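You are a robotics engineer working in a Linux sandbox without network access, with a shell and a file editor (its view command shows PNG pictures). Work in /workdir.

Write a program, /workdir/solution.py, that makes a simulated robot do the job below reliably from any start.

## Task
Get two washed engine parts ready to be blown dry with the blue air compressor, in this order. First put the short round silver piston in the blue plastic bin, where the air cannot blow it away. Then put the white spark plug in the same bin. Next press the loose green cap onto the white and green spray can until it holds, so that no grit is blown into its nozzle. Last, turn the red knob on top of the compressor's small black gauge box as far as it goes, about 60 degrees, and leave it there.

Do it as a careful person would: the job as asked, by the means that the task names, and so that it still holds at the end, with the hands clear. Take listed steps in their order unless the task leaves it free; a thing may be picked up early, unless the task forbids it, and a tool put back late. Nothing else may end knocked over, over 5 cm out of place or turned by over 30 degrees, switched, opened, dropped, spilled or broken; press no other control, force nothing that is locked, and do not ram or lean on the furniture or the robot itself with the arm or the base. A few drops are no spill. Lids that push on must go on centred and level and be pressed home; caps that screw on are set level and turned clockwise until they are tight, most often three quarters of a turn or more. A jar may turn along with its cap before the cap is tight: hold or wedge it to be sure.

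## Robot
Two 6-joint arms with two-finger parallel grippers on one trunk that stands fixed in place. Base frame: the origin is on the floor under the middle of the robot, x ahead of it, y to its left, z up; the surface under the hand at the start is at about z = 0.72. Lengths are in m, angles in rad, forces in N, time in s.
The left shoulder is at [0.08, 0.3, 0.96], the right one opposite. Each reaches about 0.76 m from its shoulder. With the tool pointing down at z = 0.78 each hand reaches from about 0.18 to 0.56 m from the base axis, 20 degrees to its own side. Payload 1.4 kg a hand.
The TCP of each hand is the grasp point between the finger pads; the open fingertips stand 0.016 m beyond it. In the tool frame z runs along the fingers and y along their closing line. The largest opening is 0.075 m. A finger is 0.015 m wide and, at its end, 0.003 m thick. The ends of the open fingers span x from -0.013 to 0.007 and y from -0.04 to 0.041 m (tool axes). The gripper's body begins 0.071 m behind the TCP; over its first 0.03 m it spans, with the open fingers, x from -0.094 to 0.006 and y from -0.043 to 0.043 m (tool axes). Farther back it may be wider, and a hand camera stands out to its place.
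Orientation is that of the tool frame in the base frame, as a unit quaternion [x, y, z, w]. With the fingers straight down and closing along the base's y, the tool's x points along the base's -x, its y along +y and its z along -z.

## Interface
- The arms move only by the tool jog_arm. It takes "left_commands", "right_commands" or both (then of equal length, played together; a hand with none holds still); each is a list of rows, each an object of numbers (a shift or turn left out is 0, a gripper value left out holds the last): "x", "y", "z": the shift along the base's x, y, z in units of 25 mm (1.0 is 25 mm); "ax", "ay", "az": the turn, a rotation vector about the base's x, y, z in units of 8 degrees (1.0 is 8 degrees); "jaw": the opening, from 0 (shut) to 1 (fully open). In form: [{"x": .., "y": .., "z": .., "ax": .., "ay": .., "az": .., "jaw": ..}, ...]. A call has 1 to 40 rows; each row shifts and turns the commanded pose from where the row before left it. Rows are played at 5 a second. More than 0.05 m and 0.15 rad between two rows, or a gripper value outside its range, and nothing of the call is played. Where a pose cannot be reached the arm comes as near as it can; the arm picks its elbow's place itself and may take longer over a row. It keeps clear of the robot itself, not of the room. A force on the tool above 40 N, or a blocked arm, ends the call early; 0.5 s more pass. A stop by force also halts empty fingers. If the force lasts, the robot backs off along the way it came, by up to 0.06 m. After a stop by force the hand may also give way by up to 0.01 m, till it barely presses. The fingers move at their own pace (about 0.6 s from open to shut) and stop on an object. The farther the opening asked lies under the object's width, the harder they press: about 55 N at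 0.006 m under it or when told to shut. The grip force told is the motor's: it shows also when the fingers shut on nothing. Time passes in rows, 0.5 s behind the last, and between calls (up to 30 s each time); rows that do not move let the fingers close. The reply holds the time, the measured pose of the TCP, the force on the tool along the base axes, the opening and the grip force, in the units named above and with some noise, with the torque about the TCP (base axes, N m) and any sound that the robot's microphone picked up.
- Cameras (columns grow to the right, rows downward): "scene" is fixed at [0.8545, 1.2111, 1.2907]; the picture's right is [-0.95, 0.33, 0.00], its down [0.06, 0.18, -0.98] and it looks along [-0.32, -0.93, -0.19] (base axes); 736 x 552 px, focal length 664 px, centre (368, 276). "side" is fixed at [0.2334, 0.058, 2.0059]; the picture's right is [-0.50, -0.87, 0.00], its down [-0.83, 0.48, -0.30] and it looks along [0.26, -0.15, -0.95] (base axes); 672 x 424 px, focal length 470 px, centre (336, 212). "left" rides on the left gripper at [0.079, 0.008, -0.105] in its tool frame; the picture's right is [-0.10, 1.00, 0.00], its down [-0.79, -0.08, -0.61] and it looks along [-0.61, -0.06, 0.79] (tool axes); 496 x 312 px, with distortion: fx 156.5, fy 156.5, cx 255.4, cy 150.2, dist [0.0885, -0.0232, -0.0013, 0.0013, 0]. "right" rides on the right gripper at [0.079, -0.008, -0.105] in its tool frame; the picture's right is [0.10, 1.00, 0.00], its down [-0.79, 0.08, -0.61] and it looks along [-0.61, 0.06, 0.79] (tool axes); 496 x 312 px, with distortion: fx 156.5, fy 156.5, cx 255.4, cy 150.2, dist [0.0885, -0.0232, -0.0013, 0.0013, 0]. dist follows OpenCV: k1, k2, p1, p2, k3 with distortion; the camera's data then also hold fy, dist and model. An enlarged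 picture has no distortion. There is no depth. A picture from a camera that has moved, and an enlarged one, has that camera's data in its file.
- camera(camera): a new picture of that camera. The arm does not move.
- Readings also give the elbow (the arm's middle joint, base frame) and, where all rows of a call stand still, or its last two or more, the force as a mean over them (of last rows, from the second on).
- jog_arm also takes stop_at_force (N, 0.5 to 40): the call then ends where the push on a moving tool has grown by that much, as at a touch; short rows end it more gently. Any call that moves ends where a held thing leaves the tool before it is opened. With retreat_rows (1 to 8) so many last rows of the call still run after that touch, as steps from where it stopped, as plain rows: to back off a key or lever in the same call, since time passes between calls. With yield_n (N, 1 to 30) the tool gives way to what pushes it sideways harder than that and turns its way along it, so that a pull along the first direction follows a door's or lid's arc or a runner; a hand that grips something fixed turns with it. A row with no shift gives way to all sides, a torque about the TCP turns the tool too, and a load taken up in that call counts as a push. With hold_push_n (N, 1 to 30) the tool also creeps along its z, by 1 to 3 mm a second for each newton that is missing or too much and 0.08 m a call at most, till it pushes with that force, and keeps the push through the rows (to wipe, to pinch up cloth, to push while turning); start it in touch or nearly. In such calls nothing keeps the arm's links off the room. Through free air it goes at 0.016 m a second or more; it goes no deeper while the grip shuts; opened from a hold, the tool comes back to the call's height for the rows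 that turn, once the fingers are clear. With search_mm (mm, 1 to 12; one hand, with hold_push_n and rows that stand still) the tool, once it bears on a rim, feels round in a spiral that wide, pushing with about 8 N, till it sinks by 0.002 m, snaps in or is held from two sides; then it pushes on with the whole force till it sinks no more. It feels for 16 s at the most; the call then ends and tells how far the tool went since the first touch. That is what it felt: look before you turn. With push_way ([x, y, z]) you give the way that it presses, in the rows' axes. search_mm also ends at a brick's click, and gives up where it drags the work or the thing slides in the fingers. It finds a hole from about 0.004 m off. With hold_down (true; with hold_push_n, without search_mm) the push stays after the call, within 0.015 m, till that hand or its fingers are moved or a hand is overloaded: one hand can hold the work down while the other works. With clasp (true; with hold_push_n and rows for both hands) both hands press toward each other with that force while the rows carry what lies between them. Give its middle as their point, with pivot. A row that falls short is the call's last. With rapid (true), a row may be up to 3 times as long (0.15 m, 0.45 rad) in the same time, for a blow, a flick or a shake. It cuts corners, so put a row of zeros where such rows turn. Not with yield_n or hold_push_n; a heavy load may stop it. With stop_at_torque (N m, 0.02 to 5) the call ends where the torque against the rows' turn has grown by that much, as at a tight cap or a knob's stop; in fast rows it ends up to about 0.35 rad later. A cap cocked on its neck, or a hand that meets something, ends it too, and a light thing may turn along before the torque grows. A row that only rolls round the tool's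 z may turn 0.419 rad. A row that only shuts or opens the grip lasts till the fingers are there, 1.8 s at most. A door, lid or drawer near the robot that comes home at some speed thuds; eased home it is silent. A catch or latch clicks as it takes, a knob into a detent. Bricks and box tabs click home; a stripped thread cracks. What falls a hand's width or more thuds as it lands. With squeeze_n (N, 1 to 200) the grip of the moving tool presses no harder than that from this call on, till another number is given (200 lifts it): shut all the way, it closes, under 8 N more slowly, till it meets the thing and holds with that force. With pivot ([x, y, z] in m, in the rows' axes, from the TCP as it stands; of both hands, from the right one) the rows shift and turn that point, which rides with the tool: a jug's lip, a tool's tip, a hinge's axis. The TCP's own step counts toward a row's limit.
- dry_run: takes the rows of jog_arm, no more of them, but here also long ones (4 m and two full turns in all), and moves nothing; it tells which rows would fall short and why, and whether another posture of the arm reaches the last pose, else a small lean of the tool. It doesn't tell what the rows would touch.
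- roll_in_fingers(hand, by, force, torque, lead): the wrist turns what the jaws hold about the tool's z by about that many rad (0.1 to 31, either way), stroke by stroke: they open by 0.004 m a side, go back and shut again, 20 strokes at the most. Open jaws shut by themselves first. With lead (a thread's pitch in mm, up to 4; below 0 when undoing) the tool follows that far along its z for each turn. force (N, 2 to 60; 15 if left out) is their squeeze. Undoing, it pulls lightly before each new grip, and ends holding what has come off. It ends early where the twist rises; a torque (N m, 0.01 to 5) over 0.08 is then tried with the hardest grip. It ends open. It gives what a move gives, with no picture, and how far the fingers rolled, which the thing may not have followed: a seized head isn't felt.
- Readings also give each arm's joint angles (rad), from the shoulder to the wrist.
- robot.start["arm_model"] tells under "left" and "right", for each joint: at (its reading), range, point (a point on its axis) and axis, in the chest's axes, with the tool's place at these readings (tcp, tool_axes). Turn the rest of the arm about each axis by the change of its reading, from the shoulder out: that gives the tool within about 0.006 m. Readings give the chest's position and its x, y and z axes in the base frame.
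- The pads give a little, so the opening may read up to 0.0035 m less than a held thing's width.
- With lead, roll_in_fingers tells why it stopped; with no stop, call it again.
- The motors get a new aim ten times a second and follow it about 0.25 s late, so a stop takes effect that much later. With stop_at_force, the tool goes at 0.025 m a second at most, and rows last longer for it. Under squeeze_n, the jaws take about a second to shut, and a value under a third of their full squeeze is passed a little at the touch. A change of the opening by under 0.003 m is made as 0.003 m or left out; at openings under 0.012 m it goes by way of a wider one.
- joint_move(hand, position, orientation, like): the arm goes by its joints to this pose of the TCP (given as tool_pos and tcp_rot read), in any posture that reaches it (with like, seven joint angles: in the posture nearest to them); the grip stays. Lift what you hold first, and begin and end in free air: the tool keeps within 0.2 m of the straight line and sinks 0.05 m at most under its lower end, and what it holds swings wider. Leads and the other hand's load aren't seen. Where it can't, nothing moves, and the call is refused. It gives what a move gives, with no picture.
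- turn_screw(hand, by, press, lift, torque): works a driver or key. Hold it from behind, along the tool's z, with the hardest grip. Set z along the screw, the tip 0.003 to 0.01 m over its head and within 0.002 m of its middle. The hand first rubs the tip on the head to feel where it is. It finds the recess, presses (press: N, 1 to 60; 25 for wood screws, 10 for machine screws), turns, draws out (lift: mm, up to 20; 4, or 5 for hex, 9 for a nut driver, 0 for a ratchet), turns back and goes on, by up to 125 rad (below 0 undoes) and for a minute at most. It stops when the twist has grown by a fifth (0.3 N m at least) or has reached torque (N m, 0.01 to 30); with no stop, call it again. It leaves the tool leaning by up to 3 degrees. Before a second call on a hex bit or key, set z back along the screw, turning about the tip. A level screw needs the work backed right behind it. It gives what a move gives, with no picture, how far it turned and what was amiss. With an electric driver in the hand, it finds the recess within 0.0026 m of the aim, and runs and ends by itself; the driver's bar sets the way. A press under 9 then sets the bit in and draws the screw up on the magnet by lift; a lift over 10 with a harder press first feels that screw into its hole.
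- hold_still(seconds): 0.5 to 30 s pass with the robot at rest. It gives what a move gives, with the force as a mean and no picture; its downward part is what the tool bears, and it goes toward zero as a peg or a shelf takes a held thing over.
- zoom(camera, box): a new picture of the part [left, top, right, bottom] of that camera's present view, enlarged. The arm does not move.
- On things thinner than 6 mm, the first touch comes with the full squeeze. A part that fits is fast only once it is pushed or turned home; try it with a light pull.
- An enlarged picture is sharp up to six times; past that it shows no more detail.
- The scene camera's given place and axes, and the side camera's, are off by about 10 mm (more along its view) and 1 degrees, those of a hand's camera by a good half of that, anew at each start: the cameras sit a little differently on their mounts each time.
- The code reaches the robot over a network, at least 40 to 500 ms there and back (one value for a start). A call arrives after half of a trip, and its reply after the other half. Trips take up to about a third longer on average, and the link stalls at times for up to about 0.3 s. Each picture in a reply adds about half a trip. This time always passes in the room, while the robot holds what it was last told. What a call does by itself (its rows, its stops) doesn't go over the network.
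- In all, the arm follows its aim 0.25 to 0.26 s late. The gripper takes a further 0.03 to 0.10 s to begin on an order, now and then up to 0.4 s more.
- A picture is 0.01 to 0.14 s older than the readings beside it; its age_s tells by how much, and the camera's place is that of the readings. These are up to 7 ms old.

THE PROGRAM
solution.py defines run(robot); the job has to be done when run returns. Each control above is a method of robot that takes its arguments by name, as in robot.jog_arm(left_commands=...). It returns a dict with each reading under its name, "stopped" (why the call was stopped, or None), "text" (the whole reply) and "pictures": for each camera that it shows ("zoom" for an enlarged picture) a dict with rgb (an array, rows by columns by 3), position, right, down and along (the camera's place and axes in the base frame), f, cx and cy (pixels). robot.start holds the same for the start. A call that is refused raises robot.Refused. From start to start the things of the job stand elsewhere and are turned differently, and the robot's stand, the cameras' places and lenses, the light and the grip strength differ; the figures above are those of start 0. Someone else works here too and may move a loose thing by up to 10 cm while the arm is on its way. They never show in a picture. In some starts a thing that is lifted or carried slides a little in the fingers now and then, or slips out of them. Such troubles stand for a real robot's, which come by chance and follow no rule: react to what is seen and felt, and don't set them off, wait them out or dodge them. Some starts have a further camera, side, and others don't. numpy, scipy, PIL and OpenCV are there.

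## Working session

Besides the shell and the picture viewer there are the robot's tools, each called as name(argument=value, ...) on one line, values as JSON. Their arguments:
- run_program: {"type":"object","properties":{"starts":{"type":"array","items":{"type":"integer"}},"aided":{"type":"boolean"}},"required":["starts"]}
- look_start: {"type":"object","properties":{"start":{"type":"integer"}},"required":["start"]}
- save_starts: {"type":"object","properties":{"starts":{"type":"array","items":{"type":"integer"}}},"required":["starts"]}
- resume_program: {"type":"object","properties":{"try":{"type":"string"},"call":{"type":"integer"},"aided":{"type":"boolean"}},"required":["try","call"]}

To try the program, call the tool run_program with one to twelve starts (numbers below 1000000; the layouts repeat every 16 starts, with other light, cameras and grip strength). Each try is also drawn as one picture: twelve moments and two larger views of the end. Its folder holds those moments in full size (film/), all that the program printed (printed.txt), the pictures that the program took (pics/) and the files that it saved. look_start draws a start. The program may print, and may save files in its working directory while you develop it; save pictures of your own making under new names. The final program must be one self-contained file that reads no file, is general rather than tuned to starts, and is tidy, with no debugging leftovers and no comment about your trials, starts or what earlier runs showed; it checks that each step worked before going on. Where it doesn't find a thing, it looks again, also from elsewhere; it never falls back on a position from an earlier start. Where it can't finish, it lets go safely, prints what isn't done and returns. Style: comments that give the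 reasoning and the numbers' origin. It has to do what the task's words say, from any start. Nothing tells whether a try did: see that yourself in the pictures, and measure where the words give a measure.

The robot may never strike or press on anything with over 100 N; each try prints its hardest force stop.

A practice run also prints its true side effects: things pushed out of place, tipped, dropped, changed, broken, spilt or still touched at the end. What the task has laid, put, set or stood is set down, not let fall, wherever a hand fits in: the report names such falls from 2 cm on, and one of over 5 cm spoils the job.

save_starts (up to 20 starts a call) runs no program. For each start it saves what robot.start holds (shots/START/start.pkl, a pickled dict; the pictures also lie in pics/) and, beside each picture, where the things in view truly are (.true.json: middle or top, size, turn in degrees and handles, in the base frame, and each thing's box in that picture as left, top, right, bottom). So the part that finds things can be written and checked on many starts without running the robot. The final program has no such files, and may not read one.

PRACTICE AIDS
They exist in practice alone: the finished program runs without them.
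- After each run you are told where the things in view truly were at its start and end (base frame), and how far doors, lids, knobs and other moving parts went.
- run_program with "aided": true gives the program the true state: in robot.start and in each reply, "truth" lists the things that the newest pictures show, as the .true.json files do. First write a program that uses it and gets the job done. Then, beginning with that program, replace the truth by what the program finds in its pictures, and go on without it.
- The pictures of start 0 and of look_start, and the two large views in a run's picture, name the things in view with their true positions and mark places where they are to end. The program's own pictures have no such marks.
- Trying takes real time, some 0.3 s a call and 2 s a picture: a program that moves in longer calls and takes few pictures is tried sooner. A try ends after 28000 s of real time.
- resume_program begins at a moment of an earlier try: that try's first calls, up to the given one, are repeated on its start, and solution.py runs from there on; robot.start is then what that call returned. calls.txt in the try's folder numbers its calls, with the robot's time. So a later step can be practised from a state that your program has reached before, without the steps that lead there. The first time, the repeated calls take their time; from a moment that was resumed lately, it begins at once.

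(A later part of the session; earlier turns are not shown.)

```bash
cd /workdir && ls && cat src/a_geometry.py
```

```text
exp
pics
runs
shots
solution.py
src
start0
tools
view
import cv2
import numpy as np
from scipy import ndimage, sparse
from scipy.optimize import least_squares, minimize
from scipy.sparse.linalg import spsolve
from scipy.spatial.transform import Rotation

X, Y, Z = np.eye(3)
BENCH = 0.72  # height of the bench top, from the task


# ---------------------------------------------------------------- geometry
# A pose is a pair (position, rotation matrix); most functions take stacks of them.

def unit(v):
    return v / np.maximum(np.linalg.norm(v, axis=-1, keepdims=True), 1e-12)


def rot(vector):
    return Rotation.from_rotvec(vector).as_matrix()


def rotvec(matrix):
    return Rotation.from_matrix(matrix).as_rotvec()


def about(axis, angle):
    """Rotation(s) about the coordinate axis 0, 1 or 2."""
    angle = np.asarray(angle, float)
    i, j = (axis + 1) % 3, (axis + 2) % 3
    R = np.zeros(angle.shape + (3, 3))
    R[..., axis, axis] = 1
    R[..., i, i] = R[..., j, j] = np.cos(angle)
    R[..., j, i] = np.sin(angle)
    R[..., i, j] = -R[..., j, i]
    return R


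def apply(R, v):
    return (R @ np.asarray(v)[..., None])[..., 0]


def compose(a, b):
    return a[0] + apply(a[1], b[0]), a[1] @ b[1]


def inverse(a):
    R = np.swapaxes(a[1], -1, -2)
    return -apply(R, a[0]), R


def attitude(heading, lean, bank=0.0):
    """The tool pointing down, swung forward by lean, banked, then turned to a heading."""
    return about(2, heading) @ about(0, bank) @ about(1, np.pi - np.asarray(lean))


def length(*parts):
    return np.sqrt(sum(p * p for p in parts))


def outside(*excess):
    """Signed distance from a shape, given by how far a point exceeds each of its extents."""
    return length(*[np.maximum(e, 0) for e in excess]) + np.minimum(np.maximum.reduce(excess), 0)


def from_box(P, centre, half, rounding=0.0):
    return outside(*[np.abs(P[..., i] - centre[i]) - (half[i] - rounding) for i in range(3)]) - rounding


def from_cylinder(P, radius, low, high, axis=2, rounding=0.0):
    return outside(length(P[..., axis - 1], P[..., axis - 2]) - (radius - rounding),
                   np.abs(P[..., axis] - (low + high) / 2) - ((high - low) / 2 - rounding)) - rounding


# ---------------------------------------------------------------- the arm
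# Link sizes as in robot.start["arm_model"]. Joints: base yaw, shoulder, elbow, wrist pitch,
# wrist swing, roll; the three pitch angles add up to the tool's angle from straight up.

BASE = {'left': np.array([0.06, 0.3, 0.96]), 'right': np.array([0.06, -0.3, 0.96])}
SHOULDER, UPPER_ARM, FOREARM, FOREARM_BEND, WRIST_LINK = 0.02, 0.264, 0.2522, 0.2404, 0.074
WRIST = np.array([-0.044, 0, -0.1663])  # where the last two axes meet, in the tool frame
# The joint ranges less 0.1 rad for the joints' offsets. The elbow stays 0.3 rad short of
# straight, where it would no longer follow a pose smoothly.
Q_LOW = np.array([-1.4, -1.43, FOREARM_BEND + 0.3, -1.43, -1.43, -1.95])
Q_HIGH = np.array([1.4, 1.95, 2.95, 1.43, 1.43, 1.95])


def chain(side, q):
    """Elbow, wrist pitch joint and tool pose at the joint angles q."""
    yaw, upper = q[..., 0], q[..., 1]
    fore, pitch = upper + q[..., 2] - FOREARM_BEND, upper + q[..., 2] + q[..., 3]
    out = np.stack([np.cos(yaw), np.sin(yaw), 0 * yaw], -1)

    def link(size, angle):
        return size * (np.sin(angle)[..., None] * out + np.cos(angle)[..., None] * Z)

    elbow = BASE[side] + SHOULDER * out + link(UPPER_ARM, upper)
    wrist = elbow + link(FOREARM, fore)
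    R = about(2, yaw) @ about(1, pitch) @ about(0, q[..., 4]) @ about(2, q[..., 5])
    return elbow, wrist, (wrist + link(WRIST_LINK, pitch) - R @ WRIST, R)


def forward(side, q):
    return chain(side, q)[2]


def joints_for(side, pose):
    """Joint angles for a tool pose. Out of reach, the elbow's angle runs on below straight."""
    w = pose[0] + pose[1] @ WRIST - BASE[side]
    yaw = np.arctan2(w[..., 1], w[..., 0])
    M = about(2, -yaw) @ pose[1]
    pitch = np.arctan2(M[..., 0, 2], M[..., 2, 2]) % (2 * np.pi)
    out = np.hypot(w[..., 0], w[..., 1]) - SHOULDER - WRIST_LINK * np.sin(pitch)
    up = w[..., 2] - WRIST_LINK * np.cos(pitch)
    cosine = (out ** 2 + up ** 2 - UPPER_ARM ** 2 - FOREARM ** 2) / (2 * UPPER_ARM * FOREARM)
    bend = np.arccos(np.clip(cosine, -1, 1))
    upper = np.arctan2(out, up) - np.arctan2(FOREARM * np.sin(bend), UPPER_ARM + FOREARM * np.cos(bend))
    elbow = bend + FOREARM_BEND
    return np.stack([yaw, upper, elbow - 3 * np.maximum(cosine - 1, 0), pitch - upper - elbow,
                     -np.arcsin(np.clip(M[..., 1, 2], -1, 1)), np.arctan2(M[..., 1, 0], M[..., 1, 1])], -1)


def beyond_range(q):
    return (np.maximum(Q_LOW - q, 0) + np.maximum(q - Q_HIGH, 0)).sum(-1)


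def beads(corners, radius, spacing=0.009):
    """Spheres (x, y, z, radius) strung along a line through the corners."""
    corners = np.array(corners, float)
    runs = [np.linspace(a, b, int(np.ceil(np.linalg.norm(b - a) / spacing)), endpoint=False)
            for a, b in zip(corners, corners[1:])]
    points = np.concatenate(runs + [corners[-1:]])
    return np.c_[points, np.full(len(points), radius)]


def hand_spheres(side, opening):
    """The hand as spheres in the tool frame, measured in enlarged pictures of it."""
    parts = []
    for s in (-1, 1):
        def at(x, thickness, z):
            return x, s * (opening / 2 + thickness), z
        # A finger is a right triangle that thickens from 3 mm at its tip to 28 mm at its base.
        parts += [beads([at(.006, .026, -.068), at(.006, .026, -.056), at(.006, .009, -.02), at(.006, .0015, .014),
                         at(-.006, .0015, .014), at(-.05, .012, -.036), at(-.096, .026, -.057),
                         at(-.096, .026, -.068), at(.006, .026, -.068)], .002),
                  beads([at(.006, .002, -.056), at(.006, .002, .005)], .002),
                  beads([at(-.096, .002, -.057), at(-.05, .002, -.036), at(-.014, .002, .005)], .002)]
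    parts.append(beads([(-.002, -.034, -.079), (-.002, .034, -.079), (-.086, .034, -.079),
                        (-.086, -.034, -.079), (-.002, -.034, -.079)], .009, .014))      # rail plate
    parts.append(beads([(-.044, 0, -.09), (-.044, 0, -.19)], .03, .02))                  # motors
    parts.append(beads([(-.08, 0, -.1)], .018))
    camera_y = 0.008 if side == 'left' else -0.008
    parts.append(beads([(-.01, camera_y, -.125), (.07, camera_y, -.125)], .006))         # stalk
    parts.append(beads([(.088, camera_y, -.123)], .018))                                 # camera
    return np.concatenate(parts)


def arm_spheres(side, q, carried):
    """Centres and radii of spheres round the arm's links and those carried in the tool frame."""
    elbow, wrist, (p, R) = chain(side, q)
    centres = [wrist + (elbow - wrist) * t for t in np.linspace(0, 1, 7)]
    centres += [BASE[side] + (elbow - BASE[side]) * t for t in (0.5, 0.75)]
    # The wrist's swing motor stands out at right angles to the tool and does not roll with it.
    swing_axis = R @ about(2, -q[..., 5]) @ X
    centres += [p + R @ WRIST - swing_axis * d for d in (0.04, 0.065)]
    centres = np.stack(centres, -2)
    hand = p[..., None, :] + carried[:, :3] @ np.swapaxes(R, -1, -2)
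    return np.concatenate([hand, centres], -2), np.r_[carried[:, 3], np.full(centres.shape[-2], 0.042)]


# ---------------------------------------------------------------- the things
# Sizes are measured in enlarged pictures. The frame of a thing that stands lies in the middle of
# its foot. The bin's low, open end lies at its -y. The plug's frame is in its middle, with x
# toward the thread. The compressor's frame is in the middle of its knob, with x along the knob's
# ridge before the turn and y toward the tank's wheeled end.

PISTON_R, PISTON_H = 0.030, 0.047
CAP_R, CAP_H = 0.0326, 0.046
CAN_R, CAN_H = 0.0328, 0.1615
PLUG_R = 0.008
BIN_HALF, BIN_H, BIN_SILL, BIN_FLOOR = (0.0725, 0.1175), 0.125, 0.065, 0.004


def from_bin(P):
    x, y, z = np.abs(P[..., 0]), P[..., 1], P[..., 2]
    side = outside(np.abs(x - 0.0712) - 0.003, np.abs(y) - BIN_HALF[1], z - BIN_H)
    back = outside(x - BIN_HALF[0], np.abs(y - 0.1115) - 0.006, z - BIN_H)  # with its stacking lip
    sill = outside(x - BIN_HALF[0], np.abs(y + 0.1155) - 0.003, z - BIN_SILL)
    posts = outside(np.abs(x - 0.0655) - 0.007, np.abs(y + 0.1155) - 0.002, z - BIN_H)
    return np.minimum.reduce([side, back, sill, posts])


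def from_compressor(P):
    return np.minimum.reduce([
        from_box(P, (.004, .004, -.056), (.037, .037, .044), .006),               # gauge box
        from_cylinder(P - (0, .004, -.05), .024, -.053, 0, 0),                    # gauge
        from_box(P, (.008, -.18, 0), (.085, .11, .085), .015),                    # motor
        from_cylinder(P - (.008, 0, -.195), .119, -.42, .069, 1, .055),           # tank
        from_cylinder(P - (.008, -.017, -.336), .073, -.137, .137, 0, .008)])     # wheels


SHAPES = {
    'piston': lambda P: from_cylinder(P, PISTON_R, 0, PISTON_H),
    'cap': lambda P: from_cylinder(P, CAP_R, 0, CAP_H, rounding=0.002),
    'can': lambda P: np.minimum.reduce([from_cylinder(P, CAN_R, 0, 0.128), from_cylinder(P, 0.028, 0.1, 0.147, 2, 0.016),
                                        from_cylinder(P, 0.009, 0.1, CAN_H)]),
    'plug': lambda P: from_cylinder(P, PLUG_R, -0.035, 0.035, 0),
    'bin': from_bin,
    'knob': lambda P: from_cylinder(P, 0.014, -0.013, 0.013),
    'compressor': from_compressor,
}


def from_thing(name, pose, P):
    return SHAPES[name]((P - pose[0]) @ pose[1])
```

```bash
cd /workdir && cat src/kin0.py && cat exp/hand.py && cat tools/dev.py && cat tools/mont.py && cat tools/summ.py
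```

```text
import numpy as np
from scipy.spatial.transform import Rotation as Rot
UP=np.array([0.,0.,1.])
def rot(v): return Rot.from_rotvec(v).as_matrix()
def rotvec(R): return Rot.from_matrix(R).as_rotvec()
DOWN=np.diag([-1.,1.,-1.])
def attitude(heading,lean=0.,roll=0.):
    """heading about z, lean: fingers swing forward from straight down; roll about tool z"""
    return rot([0,0,heading])@rot([0,-lean,0])@DOWN@rot([0,0,roll])
def pose_of(r,hand): return np.array(r[hand+'_tool_pos']),Rot.from_quat(r[hand+'_tcp_rot']).as_matrix()
def rows_between(p0,R0,p1,R1,step=0.03,turn=0.12):
    d=p1-p0; w=rotvec(R1@R0.T)
    n=int(max(1,np.ceil(np.linalg.norm(d)/step),np.ceil(np.linalg.norm(w)/turn)))
    d=d/n/0.025; w=np.degrees(w)/n/8
    return [dict(x=float(d[0]),y=float(d[1]),z=float(d[2]),ax=float(w[0]),ay=float(w[1]),az=float(w[2])) for _ in range(n)]
L1,L2,BEND,DW=0.264,0.2522,0.2404,0.074
WRIST=np.array([-0.044,0,-0.1663])
def ik(hand,p,R):
    side=1 if hand=='left' else -1
    W=p+R@WRIST
    dx,dy=W[...,0]-.06,W[...,1]-.3*side
    yaw=np.arctan2(dy,dx); c,s=np.cos(yaw)[...,None],np.sin(yaw)[...,None]
    m0=c*R[...,0,:]+s*R[...,1,:]; m1=-s*R[...,0,:]+c*R[...,1,:]; m2=R[...,2,:]
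    th=np.arctan2(m0[...,2],m2[...,2])%(2*np.pi); sw=-np.arcsin(np.clip(m1[...,2],-1,1)); ro=np.arctan2(m1[...,0],m1[...,1])
    r=np.hypot(dx,dy)-.02-DW*np.sin(th); h=W[...,2]-.96-DW*np.cos(th); d=np.hypot(r,h)
    el=np.arccos(np.clip((d*d-L1*L1-L2*L2)/(2*L1*L2),-1,1))
    a=np.arctan2(r,h)-np.arctan2(L2*np.sin(el),L1+L2*np.cos(el)); b=el+BEND
    return np.stack([yaw,a,b,th-a-b,sw,ro],-1),L1+L2-d
def reach_ok(hand,p,R,m=0.015):
    q,slack=ik(hand,p,R)
    return (slack>m)&(np.abs(q[...,3])<1.45)&(np.abs(q[...,4])<1.4)&(np.abs(q[...,5])<1.95)&(q[...,2]<2.95)&(q[...,1]>-1.4)&(q[...,1]<1.95)
def fk(hand,q):
    side=1 if hand=='left' else -1
    yaw,a,b,c,sw,ro=q; th=a+b+c
    r=.02+L1*np.sin(a)+L2*np.sin(a+b-BEND)+DW*np.sin(th); z=.96+L1*np.cos(a)+L2*np.cos(a+b-BEND)+DW*np.cos(th)
    R=rot([0,0,yaw])@rot([0,th,0])@rot([sw,0,0])@rot([0,0,ro])
    return np.array([.06+r*np.cos(yaw),.3*side+r*np.sin(yaw),z])-R@WRIST,R
import pickle
def run(robot):
    log=[]; r=robot.start; S=r['pictures']
    def go(p,R,**k):
        nonlocal r
        for _ in range(2):
            rows=rows_between(*pose_of(r,'left'),np.array(p),R)
            r=robot.jog_arm(left_commands=[dict(x,**k) for x in rows]+[{}]*3)
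    def shot():
        p,R=pose_of(r,'left'); P=p+R@[-.02,0,-.11]; o=dict(p=p,R=R,w=r['left_width'])
        for cam in ('side','scene'):
            c=S[cam]; d=P-c['position']; z=d@c['along']; uv=np.array([c['cx']+c['f']*(d@c['right'])/z, c['cy']+c['f']*(d@c['down'])/z]); h=.17*c['f']/z
            H,W=c['rgb'].shape[:2]
            o[cam]=robot.zoom(camera=cam,box=[int(max(0,uv[0]-h)),int(max(0,uv[1]-h)),int(min(W,uv[0]+h)),int(min(H,uv[1]+h))])['pictures']['zoom']
        log.append(o)
    d=np.radians
    go([r['left_tool_pos'][0],r['left_tool_pos'][1],0.98],attitude(0))
    P=np.array([.55,.2,1.0])
    go(P,attitude(0,d(90))); shot()
    go(P,attitude(0,d(90)),jaw=.15); shot()
    go(P,attitude(0,d(90),d(90)),jaw=1); shot()
    go(P,attitude(0,d(90),d(-90))); shot()
    pickle.dump(log,open('log.pkl','wb'))
import numpy as np, cv2, pickle, sys, json, glob
sys.path.insert(0,'/workdir/tools'); sys.path.insert(0,'/workdir/src')
from mont import mont
from kin0 import *
np.set_printoptions(precision=4,suppress=True,linewidth=160)
def camR(c): 
    R=np.array([c['right'],c['down'],c['along']]).T
    u,s,v=np.linalg.svd(R); return u@v
def project(c,P,R=None,p=None):
    R=camR(c) if R is None else R; p=c['position'] if p is None else p
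    X=(np.asarray(P)-p)@R
    z=np.maximum(X[...,2],1e-3); x=X[...,0]/z; y=X[...,1]/z
    if 'dist' in c:
        k1,k2,p1,p2,k3=c['dist']; r2=x*x+y*y; r2c=np.minimum(r2,4.0); g=1+k1*r2c+k2*r2c**2+k3*r2c**3
        x,y=x*g+2*p1*x*y+p2*(r2+2*x*x), y*g+p1*(r2+2*y*y)+2*p2*x*y
    return np.stack([c['cx']+c['f']*x,c['cy']+c.get('fy',c['f'])*y],-1)
def ring(c,r,z,n=48):
    a=np.linspace(0,2*np.pi,n+1); return np.stack([c[0]+r*np.cos(a),c[1]+r*np.sin(a),np.full(n+1,z)],1)
def seg(a,b,n=12): return np.linspace(a,b,n)
def wires(truth):
    T={t['name']:t for t in truth}; W=[]
    if 'piston' in T: c=T['piston']['centre']; W+=[ring(c,.03,c[2]-.0235),ring(c,.03,c[2]+.0235)]
    if 'lid' in T: c=T['lid']['centre']; W+=[ring(c,.033,c[2]-.023),ring(c,.033,c[2]+.023)]
    if 'chain lube can' in T: c=T['chain lube can']['centre']; W+=[ring(c,.033,.72),ring(c,.033,.845),ring(c,.007,.881)]
    if 'spark plug' in T: c=np.array(T['spark plug']['centre']); W+=[seg(c-[.035,0,0],c+[.035,0,0])]
    if 'air compressor switch' in T: c=T['air compressor switch']['centre']; W+=[ring(c,.014,1.115),seg(np.array(c)+[-.013,0,.011],np.array(c)+[.013,0,.011])]
    if 'parts bin' in T:
        t=T['parts bin']; R=rot([0,0,np.radians(t['yaw'])]); c=np.array(t['centre']); c[2]=.72
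        cs=[np.array([sx*.075,sy*.1175,0]) for sx,sy in((1,1),(1,-1),(-1,-1),(-1,1))]
        for i in range(4):
            a,b=c+R@cs[i],c+R@cs[(i+1)%4]
            W+=[seg(a,b),seg(a+.125*UP,b+.125*UP),seg(a,a+.125*UP)]
    return W
def draw(c,W,R=None,p=None,s=2,col=(255,255,0),img=None,gamma=0.7):
    if img is None:
        img=cv2.resize((255*(c['rgb']/255.)**gamma).astype(np.uint8),None,fx=s,fy=s,interpolation=cv2.INTER_CUBIC)
    for w in W:
        uv=project(c,w,R,p)*s
        if np.abs(uv).max()<5000: cv2.polylines(img,[np.round((uv-.5)*16).astype(np.int32)],False,col,1,cv2.LINE_AA,4)
    return img
def start_truth(s):
    th={}
    for f in glob.glob(f'/workdir/shots/{s}/pics/*.true.json'):
        for t in json.load(open(f))['things']: th[t['name']]=t
    return list(th.values())
import sys
from PIL import Image, ImageDraw
def mont(files,out,cols=2,scale=1.0,labels=None):
    ims=[Image.open(f).convert('RGB') if isinstance(f,str) else Image.fromarray(f) for f in files]
    w=int(max(i.width for i in ims)*scale);h=int(max(i.height for i in ims)*scale)
    rows=(len(ims)+cols-1)//cols
    M=Image.new('RGB',(w*cols,h*rows))
    for k,i in enumerate(ims):
        i=i.resize((int(i.width*scale),int(i.height*scale)),Image.LANCZOS)
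        lab=labels[k] if labels else (files[k][-32:] if isinstance(files[k],str) else str(k))
        ImageDraw.Draw(i).text((3,3),lab,fill=(255,255,0))
        M.paste(i,(k%cols*w,k//cols*h))
    M.save(out)
if __name__=='__main__':
    mont(sys.argv[4:],sys.argv[1],int(sys.argv[2]),float(sys.argv[3]))
import json,glob,pickle,sys,numpy as np
for s in map(int,sys.argv[1:]):
    th={}
    for f in glob.glob(f'shots/{s}/pics/*.true.json'):
        for t in json.load(open(f))['things']: th[t['name']]=t
    st=pickle.load(open(f'shots/{s}/start.pkl','rb'))
    print('---',s,list(st['pictures']),'L',st['left_tool_pos'],'R',st['right_tool_pos'],'chest',st['chest position'])
    for c in ('scene','side'):
        if c in st['pictures']:
            p=st['pictures'][c];print('   ',c,p['position'],p['along'],p['f'],p['rgb'].shape)
    for n,t in sorted(th.items()):
        print('   %-24s'%n,t['centre'],t.get('size'),t.get('yaw'),t.get('tilt'),t.get('foot_top_z'),t.get('handles',''))
```

```bash
cd /workdir && cat tools/feas.py && cat tools/ba.py && cat tools/errfit.py && cat tools/gt.py
```

```text
import sys,time; sys.path.insert(0,'/workdir/tools')
from dev import start_truth
exec(open('/workdir/src/a_geometry.py').read())
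np.set_printoptions(precision=3,suppress=True,linewidth=160)
def world(s):
    T={t['name']:t for t in start_truth(s)}; o={}
    for k,n in (('cap','lid'),('piston','piston'),('can','chain lube can'),('bin','parts bin')):
        o[k]=(np.array([*T[n]['centre'][:2],BENCH]),about(2,np.radians(T[n]['yaw'])))
    o['plug']=(np.array(T['spark plug']['centre']),np.eye(3)); o['compressor']=(np.array(T['air compressor switch']['centre']),np.eye(3)); return o
def clearance(side,q,car,W,names):
    C,r=arm_spheres(side,q,car); return np.min([(from_thing(n,W[n],C)-r).min(-1) for n in names],0),(C[...,2]-r).min(-1)-BENCH
def cem(cost,lo,hi,pre,n=1500,it=7,rng=np.random.default_rng(0)):
    lo,hi=np.array(lo,float),np.array(hi,float); x=rng.uniform(lo,hi,(40000,len(lo))); x=x[np.argsort(pre(x),kind='stable')[:n]]; c=cost(x); sp=(hi-lo)*.12
    for i in range(it):
        k=np.argsort(c)[:max(5,100-6*i)]; y=np.clip(x[rng.choice(k,500)]+rng.normal(size=(500,len(lo)))*sp*rng.uniform(.2,1,(500,1)),lo,hi); x=np.r_[x[k],y]; c=np.r_[c[k],cost(y)]; sp=sp*.87
    return x[c.argmin()],c.min()
d=np.radians
import os
CL=float(os.environ.get("CL",.014)); Q_LOW[2]=FOREARM_BEND+float(os.environ.get("EB",.3)); SIDE=os.environ.get("SIDE","left")
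def study(s,side=SIDE):
    W=world(s); out=''
    ring=np.concatenate([beads([(.027*np.cos(a),.027*np.sin(a),z) for a in np.linspace(0,6.283,17)],.003,1) for z in(.003,.044)])
    for name in ('piston','plug'):
        def poses(x):
            if name=='piston':
                Rt=about(2,x[:,2])@about(0,x[:,3])@about(1,x[:,4]); G=(np.array([0,0,.044]),attitude(0,x[:,5])); tilt=np.arccos(Rt[:,2,2]); low=.03*np.sin(tilt)
                fall=x[:,6]+low+.0235*(np.cos(tilt)-1); sp=ring
            else:
                Rt=about(2,x[:,2])@about(1,x[:,4])@about(0,x[:,3]*4); G=(np.c_[x[:,7],0*x[:,7],0*x[:,7]+.009],attitude(0,x[:,5])); tilt=np.abs(x[:,4]); low=.008+.03*np.sin(tilt); fall=x[:,6]+low-.008; sp=beads([(-.03,0,0),(.03,0,0)],.006)
            p=W['bin'][0]+np.c_[x[:,0],x[:,1],low+x[:,6]+.004]@W['bin'][1].T
            return (p,Rt),compose((p,Rt),G),fall,tilt,sp
        def ev(x):
            th,tool,fall,tilt,sp=poses(x); q=joints_for(side,tool)
            cl,fl=clearance(side,q,hand_spheres(side,.068 if name=='piston' else .025),W,['bin','can','compressor'])
            P=th[0][:,None]+sp[:,:3]@np.swapaxes(th[1],1,2); cl=np.minimum(cl,(from_thing('bin',W['bin'],P)-sp[:,3]).min(-1))
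            return q,cl,fl,fall,tilt
        def cost(x):
            q,cl,fl,fall,tilt=ev(x); return fall/.01+(tilt/d(20))**2+(np.maximum(CL-cl,0)/.002)**2+beyond_range(q)*100+(np.maximum(.005-fl,0)/.003)**2
        pre=lambda x:beyond_range(joints_for(side,poses(x)[1]))
        x,c=cem(cost,[-.04 if name=='piston' else -.055,-.08,-np.pi,-d(20),-d(20),d(-20),0,-.015],[.04 if name=='piston' else .055,.08,np.pi,d(20),d(20),d(50),.06,.015],pre,n=6000,it=25)
        q,cl,fl,fall,tilt=ev(x[None])
        out+='%s fall %2.0f clr %2.0f tilt %2.0f lean %3.0f head %4.0f bank %3.0f xy(%3.0f %3.0f) elb %.2f | '%(name,fall[0]*1e3,cl[0]*1e3,np.degrees(tilt[0]),np.degrees(x[5]),np.degrees(x[2]),np.degrees(x[3])*(4 if name=='plug' else 1),x[0]*1e3,x[1]*1e3,q[0,2])
    print(s,out,flush=True)
if __name__=='__main__':
    for s in map(int,sys.argv[1:]): study(s)
from gt import *
from scipy.sparse import lil_matrix
import scipy.sparse as sp
from scipy.sparse.linalg import spsolve
import time
def rays(c,uv,R):
    K=np.array([[c['f'],0,c['cx']],[0,c.get('fy',c['f']),c['cy']],[0,0,1]])
    n=cv2.undistortPointsIter(np.asarray(uv,float).reshape(-1,1,2),K,np.asarray(c.get('dist',np.zeros(5)),float),None,None,(3,30,1e-6)).reshape(-1,2)
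    return unit(np.c_[n,np.ones(len(n))])@R.T
def feats(c,mask):
    g=cv2.cvtColor(c['rgb'],cv2.COLOR_RGB2GRAY).astype(np.float32); g=np.sqrt(g+4); g=g-cv2.GaussianBlur(g,(0,0),12); g=np.clip(128+g*45,0,255).astype(np.uint8)
    k,d=cv2.SIFT_create(1200,contrastThreshold=.015,enable_precise_upscale=True).detectAndCompute(g,255*(1-mask))
    d=np.sqrt(d/d.sum(1,keepdims=True)); return np.array([x.pt for x in k])+.5,d
run,s=sys.argv[1],int(sys.argv[2])
d=pickle.load(open(f'runs/{run}/log.pkl','rb')); L=d['log']; G=pickle.load(open(f'runs/{run}/gt.pkl','rb')); mask=grip_mask(None); th=things_of(start_truth(s))
N=len(L); C=[l['pic'] for l in L]; tcp=[pose_of(l['r'],'left')[0] for l in L]
Y=[rot([0,0,ik('left',*pose_of(l['r'],'left'))[0][0]]) for l in L]
med=np.median([np.r_[g['x'][:3]@y,g['x'][3:]@y] for g,y in zip(G,Y) if g],0)
x=np.array([np.r_[y@med[:3],y@med[3:]] for y in Y]); x0=x.copy()
def pose(i,xi): E=rot(xi[:3]); return E@camR(C[i]),tcp[i]+E@(C[i]['position']-tcp[i])+xi[3:]
F=[feats(c,mask) for c in C]; print('feats',np.mean([len(f[0]) for f in F]))
par={}
def find(a):
    while par.setdefault(a,a)!=a: a=par[a]
    return a
P=[pose(i,x[i]) for i in range(N)]; Rr=[rays(C[i],F[i][0],P[i][0]) for i in range(N)]; cnt=[]
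for i in range(N):
    for j in range(i):
        S=F[i][1]@F[j][1].T; b=S.argmax(1); s1=S.max(1); S2=S.copy(); S2[np.arange(len(b)),b]=-1; s2=S2.max(1)
        ok=(S.argmax(0)[b]==np.arange(len(b)))&(np.sqrt(np.maximum(1-s1,0))<.72*np.sqrt(1-s2))
        n=unit(np.cross(P[j][1]-P[i][1],Rr[i])); ok&=np.abs((n*Rr[j][b]).sum(1))<.05
        ok&=np.linalg.norm(F[i][0]-F[j][0][b],axis=1)>3
        cnt.append(ok.sum())
        for a in np.flatnonzero(ok): par[find((i,a))]=find((j,b[a]))
print('matches/pair',np.percentile(cnt,[10,50,90]))
tr={}
for k in list(par): tr.setdefault(find(k),[]).append(k)
pts=[];obs=[]
for t in tr.values():
    ii=[k[0] for k in t]
    if len(t)<4 or len(set(ii))<len(ii): continue
    A=[np.eye(3)-np.outer(Rr[i][a],Rr[i][a]) for i,a in t]; X=np.linalg.solve(sum(A)+1e-9*np.eye(3),sum(a@P[i][1] for a,(i,_) in zip(A,t)))
    if min((X-P[i][1])@Rr[i][a] for i,a in t)<.1 or np.linalg.norm(X)>4: continue
    if np.median([np.linalg.norm(project(C[i],X,*P[i])-F[i][0][a]) for i,a in t])>6: continue
    obs+=[(i,len(pts),*F[i][0][a]) for i,a in t]; pts.append(X)
pts=np.array(pts); obs=np.array(obs); oi,op=obs[:,0].astype(int),obs[:,1].astype(int); print('tracks',len(pts),'obs',len(obs))
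chs=[channels(c['rgb']) for c in C]
def step(M,sig):
    global x,pts
    rows=[];J=[];r=[];n=0;allr=[]
    I,Jc,V=[],[],[]
    def add(res,blocks,w):
        nonlocal n
        for cols,Jb in blocks:
            I.append(np.repeat(np.arange(len(res))+n,Jb.shape[1]));Jc.append(cols.ravel());V.append((Jb*w[:,None]).ravel())
        r.append(res*w); n+=len(res)
    for i in range(N):
        k=np.flatnonzero(oi==i); X=pts[op[k]]; P0=pose(i,x[i]); Pd=[pose(i,x[i]+1e-5*e) for e in np.eye(6)]
        if len(k):
            u=project(C[i],X,*P0); e=u-obs[k,2:]; allr.append(np.linalg.norm(e,axis=1))
            Ja=np.stack([(project(C[i],X,*p)-u)/1e-5 for p in Pd],-1); Jb=np.stack([(project(C[i],X+1e-5*v,*P0)-u)/1e-5 for v in np.eye(3)],-1)
            w=np.repeat(1/sig/np.sqrt(1+(e**2).sum(1)/sig**2/2),2)
            add(e.ravel(),[(np.tile(6*i+np.arange(6),(2*len(k),1)),Ja.reshape(-1,6)),(6*N+3*np.repeat(op[k],2)[:,None]+np.arange(3),Jb.reshape(-1,3))],w)
        if M and M[i]:
            X,uv,nn,w=(np.array([m[q] for m in M[i]]) for q in range(4)); u=project(C[i],X,*P0); e=((u-uv)*nn).sum(1)
            Ja=np.stack([((project(C[i],X,*p)-u)*nn).sum(1)/1e-5 for p in Pd],-1)
            add(e,[(np.tile(6*i+np.arange(6),(len(e),1)),Ja)],w/(3*sig)/np.sqrt(1+(e/sig)**2/4))
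        add(x[i]-x0[i],[(np.tile(6*i+np.arange(6),(6,1)),np.eye(6))],1/np.array([.03]*3+[.015]*3))
    A=sp.csr_matrix((np.concatenate(V),(np.concatenate(I),np.concatenate(Jc))),shape=(n,6*N+pts.size)); r=np.concatenate(r)
    dx=-spsolve((A.T@A+sp.eye(A.shape[1])*10).tocsc(),A.T@r); x=x+dx[:6*N].reshape(-1,6); pts=pts+dx[6*N:].reshape(-1,3)
    return np.median(np.concatenate(allr))
for sig in (4,2,1,1,.5,.5): e=step(None,sig)
print('feat err',e)
for rg in (6,3,2):
    M=[search(chs[i],samples(C[i],*pose(i,x[i]),th,mask),rg) for i in range(N)]
    for _ in range(4): e=step(M,max(.4,rg/6))
print('feat err',e,'table pts',(np.abs(pts[:,2]-.72)<.005).sum(),np.median(pts[np.abs(pts[:,2]-.72)<.01,2]))
pickle.dump([dict(x=x[i],pose=pose(i,x[i]),inl=0,n=(oi==i).sum(),sd=np.zeros(6),M=M[i]) for i in range(N)],open(f'runs/{run}/ba.pkl','wb'))
pickle.dump(pts,open(f'runs/{run}/pts.pkl','wb'))
from dev import *
from scipy.optimize import least_squares
np.set_printoptions(precision=1,floatmode='fixed',sign=' ')
def load(run):
    d=pickle.load(open(f'runs/{run}/log.pkl','rb')); G=pickle.load(open(f'runs/{run}/ba.pkl','rb')); D=[]
    for l,g in zip(d['log'],G):
        if g['n']<25: continue
        p,R=pose_of(l['r'],'left'); q=ik('left',p,R)[0]; c=l['pic']
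        D.append(dict(p=p,R=R,q=q,cR=R.T@camR(c),cp=R.T@(c['position']-p),tR=g['pose'][0],tp=g['pose'][1],F=np.array(l['r']['left_force'])))
    return D
def parts(D):
    out=[]
    for d in D:
        q=d['q']; Jq=np.array([np.r_[rotvec(fk('left',q+1e-5*e)[1]@fk('left',q)[1].T),fk('left',q+1e-5*e)[0]-fk('left',q)[0]]/1e-5 for e in np.eye(6)]).T
        R=d['R']; Zr=np.zeros((3,3)); I=np.eye(3); Y=rot([0,0,q[0]])
        E=d['tR']@(R@d['cR']).T; y=np.r_[rotvec(E),d['tp']-d['p']-E@R@d['cp']]
        c=R@d['cp']; cx=np.array([[0,-c[2],c[1]],[c[2],0,-c[0]],[-c[1],c[0],0]])
        a=q[1];b=q[1]+q[2]-BEND;th=q[1]+q[2]+q[3]
        t4=.12*np.sin(th)*np.cos(q[4]); t3=t4+.4*np.sin(b); t2=t3+.7*np.sin(a); t5=.06*np.cos(th)*np.sin(q[4])
        out.append(dict(y=y,joint=Jq,baseT=np.r_[Zr,I],baseR=np.r_[I,Zr],toolT=np.r_[Zr,R],toolR=np.r_[R,Zr],armR=np.r_[Y,Zr],armT=np.r_[Zr,Y],camR=np.r_[R,cx@R],
            sag=np.c_[Jq[:,1]*t2,Jq[:,2]*t3,Jq[:,3]*t4,Jq[:,4]*t5]))
    return out
for run in sys.argv[1:]:
    P=parts(load(run)); print(run,len(P))
    for names in (['toolR','toolT'],['baseR','baseT','toolT'],['armR','baseT','toolT'],['joint','toolT','camR'],['joint','baseT','toolT'],['joint','baseT','toolT','camR'],['joint','baseT','toolT','camR','sag']):
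        W=np.tile([1/.005]*3+[1/.002]*3,len(P)); A=np.concatenate([np.concatenate([p[n] for n in names],1) for p in P]); y=np.concatenate([p['y'] for p in P])
        pr=np.concatenate([np.full(P[0][n].shape[1],{'joint':.06,'baseT':.05,'toolT':.006,'camR':.01,'sag':.1}.get(n,.1)) for n in names])
        x=np.linalg.lstsq(np.r_[A*W[:,None],np.diag(1/pr)],np.r_[y*W,0*pr],rcond=None)[0]; r=(y-A@x).reshape(-1,6)
        s='';k=0
        for n in names:
            m=P[0][n].shape[1]; s+=' %s %s'%(n,x[k:k+m]*(1e3 if n[-1]=='T' else 57.3)); k+=m
        print('  res deg',np.degrees(r[:,:3].std(0)).round(2).tolist(),'mm',r[:,3:].std(0)*1e3,s if 'joint' in names and 'baseT' in names and 'camR' in names else names)
from dev import *
from scipy.ndimage import map_coordinates
from scipy.optimize import least_squares
Z=.72
def unit(v): return v/np.linalg.norm(v,axis=-1,keepdims=True)
def sd_box(P,c,h): 
    q=np.abs(P-c)-h; return np.linalg.norm(np.maximum(q,0),axis=-1)+np.minimum(q.max(-1),0)
def sd_cyl(P,r,z0,z1):
    q=np.stack([np.hypot(P[...,0],P[...,1])-r,np.abs(P[...,2]-(z0+z1)/2)-(z1-z0)/2],-1); return np.linalg.norm(np.maximum(q,0),axis=-1)+np.minimum(q.max(-1),0)
def sdf(kind,P):
    if kind=='cap': return sd_cyl(P,.0325,0,.046)
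    if kind=='piston': return sd_cyl(P,.03,0,.047)
    if kind=='can': return np.minimum(np.minimum(sd_cyl(P,.0325,0,.127),sd_cyl(P,.024,0,.141)),sd_cyl(P,.012,0,.161))
    if kind=='bin':
        d=sd_box(P,[0,0,.0625],[.0715,.1165,.0625])
        d=np.maximum(d,-sd_box(P,[0,0,.104],[.068,.113,.1]))
        return np.maximum(d,-sd_box(P,[0,-.11,.165],[.059,.03,.1]))
    if kind=='plug': return np.full(P.shape[:-1],1.)
def circle(r,z,n):
    a=np.arange(n)*2*np.pi/n; N=np.stack([np.cos(a),np.sin(a),0*a],1); return N*r+[0,0,z],np.cross(UP,N)
def line(a,b,n):
    a,b=np.array(a,float),np.array(b,float); t=((np.arange(n)+.5)/n)[:,None]; return a+(b-a)*t,np.tile(unit(b-a),(n,1))
def sides(eye,r,z0,z1,n):
    d=np.hypot(*eye[:2]); 
    if d<r*1.1: return []
    a=np.arctan2(eye[1],eye[0]); b=np.arccos(r/d)
    return [line([r*np.cos(a+s*b),r*np.sin(a+s*b),z0],[r*np.cos(a+s*b),r*np.sin(a+s*b),z1],n) for s in (1,-1)]
def curves(kind,eye):
    if kind=='cap': return [(c,'green',1) for c in [circle(.0328,0,32),circle(.0315,.045,32)]+sides(eye,.0325,.003,.043,5)]
    if kind=='piston': return [(circle(.0298,.047,32),'lum',0)]+[(c,'lum',2) for c in sides(eye,.03,.005,.045,4)]
    if kind=='can': return [(c,'lum',2) for c in sides(eye,.0325,.01,.12,12)]+[(circle(.0325,.004,24),'green',1)]
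    if kind=='bin':
        b=[[.0705*x,.1155*y,0.001] for x,y in((1,-1),(1,1),(-1,1),(-1,-1))]; t=[[.0725*x,.1175*y,.125] for x,y in((1,-1),(1,1),(-1,1),(-1,-1))]
        L=[line(b[i],b[(i+1)%4],12) for i in range(4)]+[line(t[i],t[i+1],12) for i in range(3)]+[line(b[i],t[i],8) for i in range(4)]+[line([-.055,-.1155,.065],[.055,-.1155,.065],8)]
        return [(c,'blue',1) for c in L]
    return []
def hits(things,eye,X,upto=None):
    D=X-eye; L=np.linalg.norm(D,axis=1); D=D/L[:,None]; out=np.zeros(len(X),bool)
    for kind,(p,R) in things.items():
        e=(eye-p)@R; d=D@R; t=np.zeros(len(X)); 
        for _ in range(60): s=sdf(kind,e+d*t[:,None]); t=np.minimum(t+np.maximum(s,0),2)
        out|=(s<2e-4)&(t<(L+upto if upto is not None else 2))
    return out
def channels(rgb):
    f=cv2.GaussianBlur(rgb.astype(np.float32),(0,0),.7); m=f.reshape(-1,3); 
    g=m[(m.max(1)-m.min(1)<.3*m.max(1))&(m.max(1)>np.median(m.max(1)))]; w=np.median(g/g.mean(1,keepdims=True),0); f=f/w
    r,g,b=f[...,0],f[...,1],f[...,2]
    return dict(lum=f.mean(2),green=g-(r+b)/2,blue=b-(r+g)/2,red=r-(g+b)/2)
def grip_mask(c,hand='left'):
    m=np.zeros((312,496),np.uint8); 
    for poly in ([(205,122),(228,122),(228,215),(105,240),(108,215)],[(290,115),(312,115),(440,215),(440,240),(298,215)],[(105,205),(440,205),(440,312),(105,312)]):
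        cv2.fillPoly(m,[np.array(poly)],1)
    return m
def samples(c,R,p,things,mask=None):
    out=[]
    for kind,(q,Q) in things.items():
        for (P,Tn),ch,mode in curves(kind,(p-q)@Q):
            X=P@Q.T+q; Tn=Tn@Q.T; N=unit(np.cross(X-p,Tn)); ok=~hits(things,p,X,-.006)
            pol=np.zeros(len(X))
            if mode:
                a=hits({kind:(q,Q)},p,X+.004*N); b=hits({kind:(q,Q)},p,X-.004*N)
                ok&=a!=b; N=np.where(a[:,None],-N,N); pol[:]=mode==1
                ok&=~hits(things,p,X+.004*N,0)
            uv=project(c,X,R,p); ok&=((X-p)@R[:,2]>.03)&(uv[:,0]>3)&(uv[:,0]<c['rgb'].shape[1]-3)&(uv[:,1]>3)&(uv[:,1]<c['rgb'].shape[0]-3)
            if mask is not None: ok[ok]&=mask[uv[ok,1].astype(int),uv[ok,0].astype(int)]==0
            t=unit(project(c,X+1e-4*Tn,R,p)-uv+1e-12); n=np.stack([-t[:,1],t[:,0]],1); n*=np.sign(((project(c,X+1e-4*N,R,p)-uv)*n).sum(1))[:,None]
            out+=[(X[i],uv[i],n[i],ch,pol[i],kind) for i in np.flatnonzero(ok)]
    return out
def search(chs,S,rng):
    s=np.arange(-rng-1,rng+1.01,.5); res=[]
    for X,uv,n,ch,pol,kind in S:
        pts=uv+s[:,None]*n-.5; t=np.array([-n[1],n[0]])
        pr=sum(map_coordinates(chs[ch],(pts+k*t)[:,::-1].T,order=1,mode='nearest') for k in(-1,0,1))/3
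        g=pr[:-2]-pr[2:]; g=g if pol else np.abs(g); ss=s[1:-1]
        pk=np.zeros(len(g),bool); pk[1:-1]=(g[1:-1]>=g[:-2])&(g[1:-1]>g[2:])
        sc=np.where(pk,g*np.exp(-.5*(ss/rng)**2),0); i=sc.argmax()
        if sc[i]<=0 or g[i]<2: continue
        d=ss[i]+.25*(g[i-1]-g[i+1])/(g[i-1]-2*g[i]+g[i+1]); res.append((X,uv+d*n,n,min(1,g[i]/6),kind))
    return res
def things_of(truth):
    T={t['name']:t for t in truth}; o={}
    for k,n in (('cap','lid'),('piston','piston'),('can','chain lube can'),('bin','parts bin')):
        o[k]=(np.array([*T[n]['centre'][:2],Z]),rot([0,0,np.radians(T[n]['yaw'])]))
    return o
def fitpose(c,tcp,things,x0,ranges=(8,5,3,2),mask=None,sr=4,st=.015):
    chs=channels(c['rgb']); R0=camR(c); p0=c['position']
    def pose(x): E=rot(x[:3]); return E@R0,tcp+E@(p0-tcp)+x[3:]
    x=x0.copy()
    for rg in ranges:
        M=search(chs,samples(c,*pose(x),things,mask),rg)
        if len(M)<20: return None
        X,uv,n,w=(np.array([m[i] for m in M]) for i in range(4))
        f=lambda x:np.r_[((project(c,X,*pose(x))-uv)*n).sum(1)*w/(rg/4),(x[:3]-x0[:3])/np.radians(sr),(x[3:]-x0[3:])/st]
        o=least_squares(f,x,loss='cauchy',x_scale=.01); x=o.x
    r=o.fun[:-6]; J=o.jac; cov=np.linalg.inv(J.T@J)
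    return dict(x=x,pose=pose(x),inl=(np.abs(r)<1.2).mean(),n=len(M),sd=np.sqrt(np.diag(cov)),M=M,res=r*(rg/4)/w)
if __name__=='__main__':
    run,s=sys.argv[1],int(sys.argv[2])
    d=pickle.load(open(f'runs/{run}/log.pkl','rb')); th=things_of(start_truth(s)); mask=grip_mask(None); out=[]; ims=[]
    prev=np.zeros(6)
    for i,l in enumerate(d['log']):
        tcp,Rt=pose_of(l['r'],'left'); best=None
        for x0,rgs in ((np.r_[Rt@prev[:3],prev[3:]],(8,5,3,2)),(np.zeros(6),(16,12,8,5,3,2))):
            o=fitpose(l['pic'],tcp,th,x0,rgs,mask)
            if o and (best is None or o['inl']*o['n']>best['inl']*best['n']): best=o
            if best and best['inl']>.85: break
        out.append(best)
        if best is None: continue
        if best['inl']>.8: prev=np.r_[Rt.T@best['x'][:3],best['x'][3:]]
        ims.append(draw(l['pic'],wires(start_truth(s)),*best['pose'],s=1))
    pickle.dump(out,open(f'runs/{run}/gt.pkl','wb')); mont(ims[:12],f'view/gt{s}.png',4,1)
```

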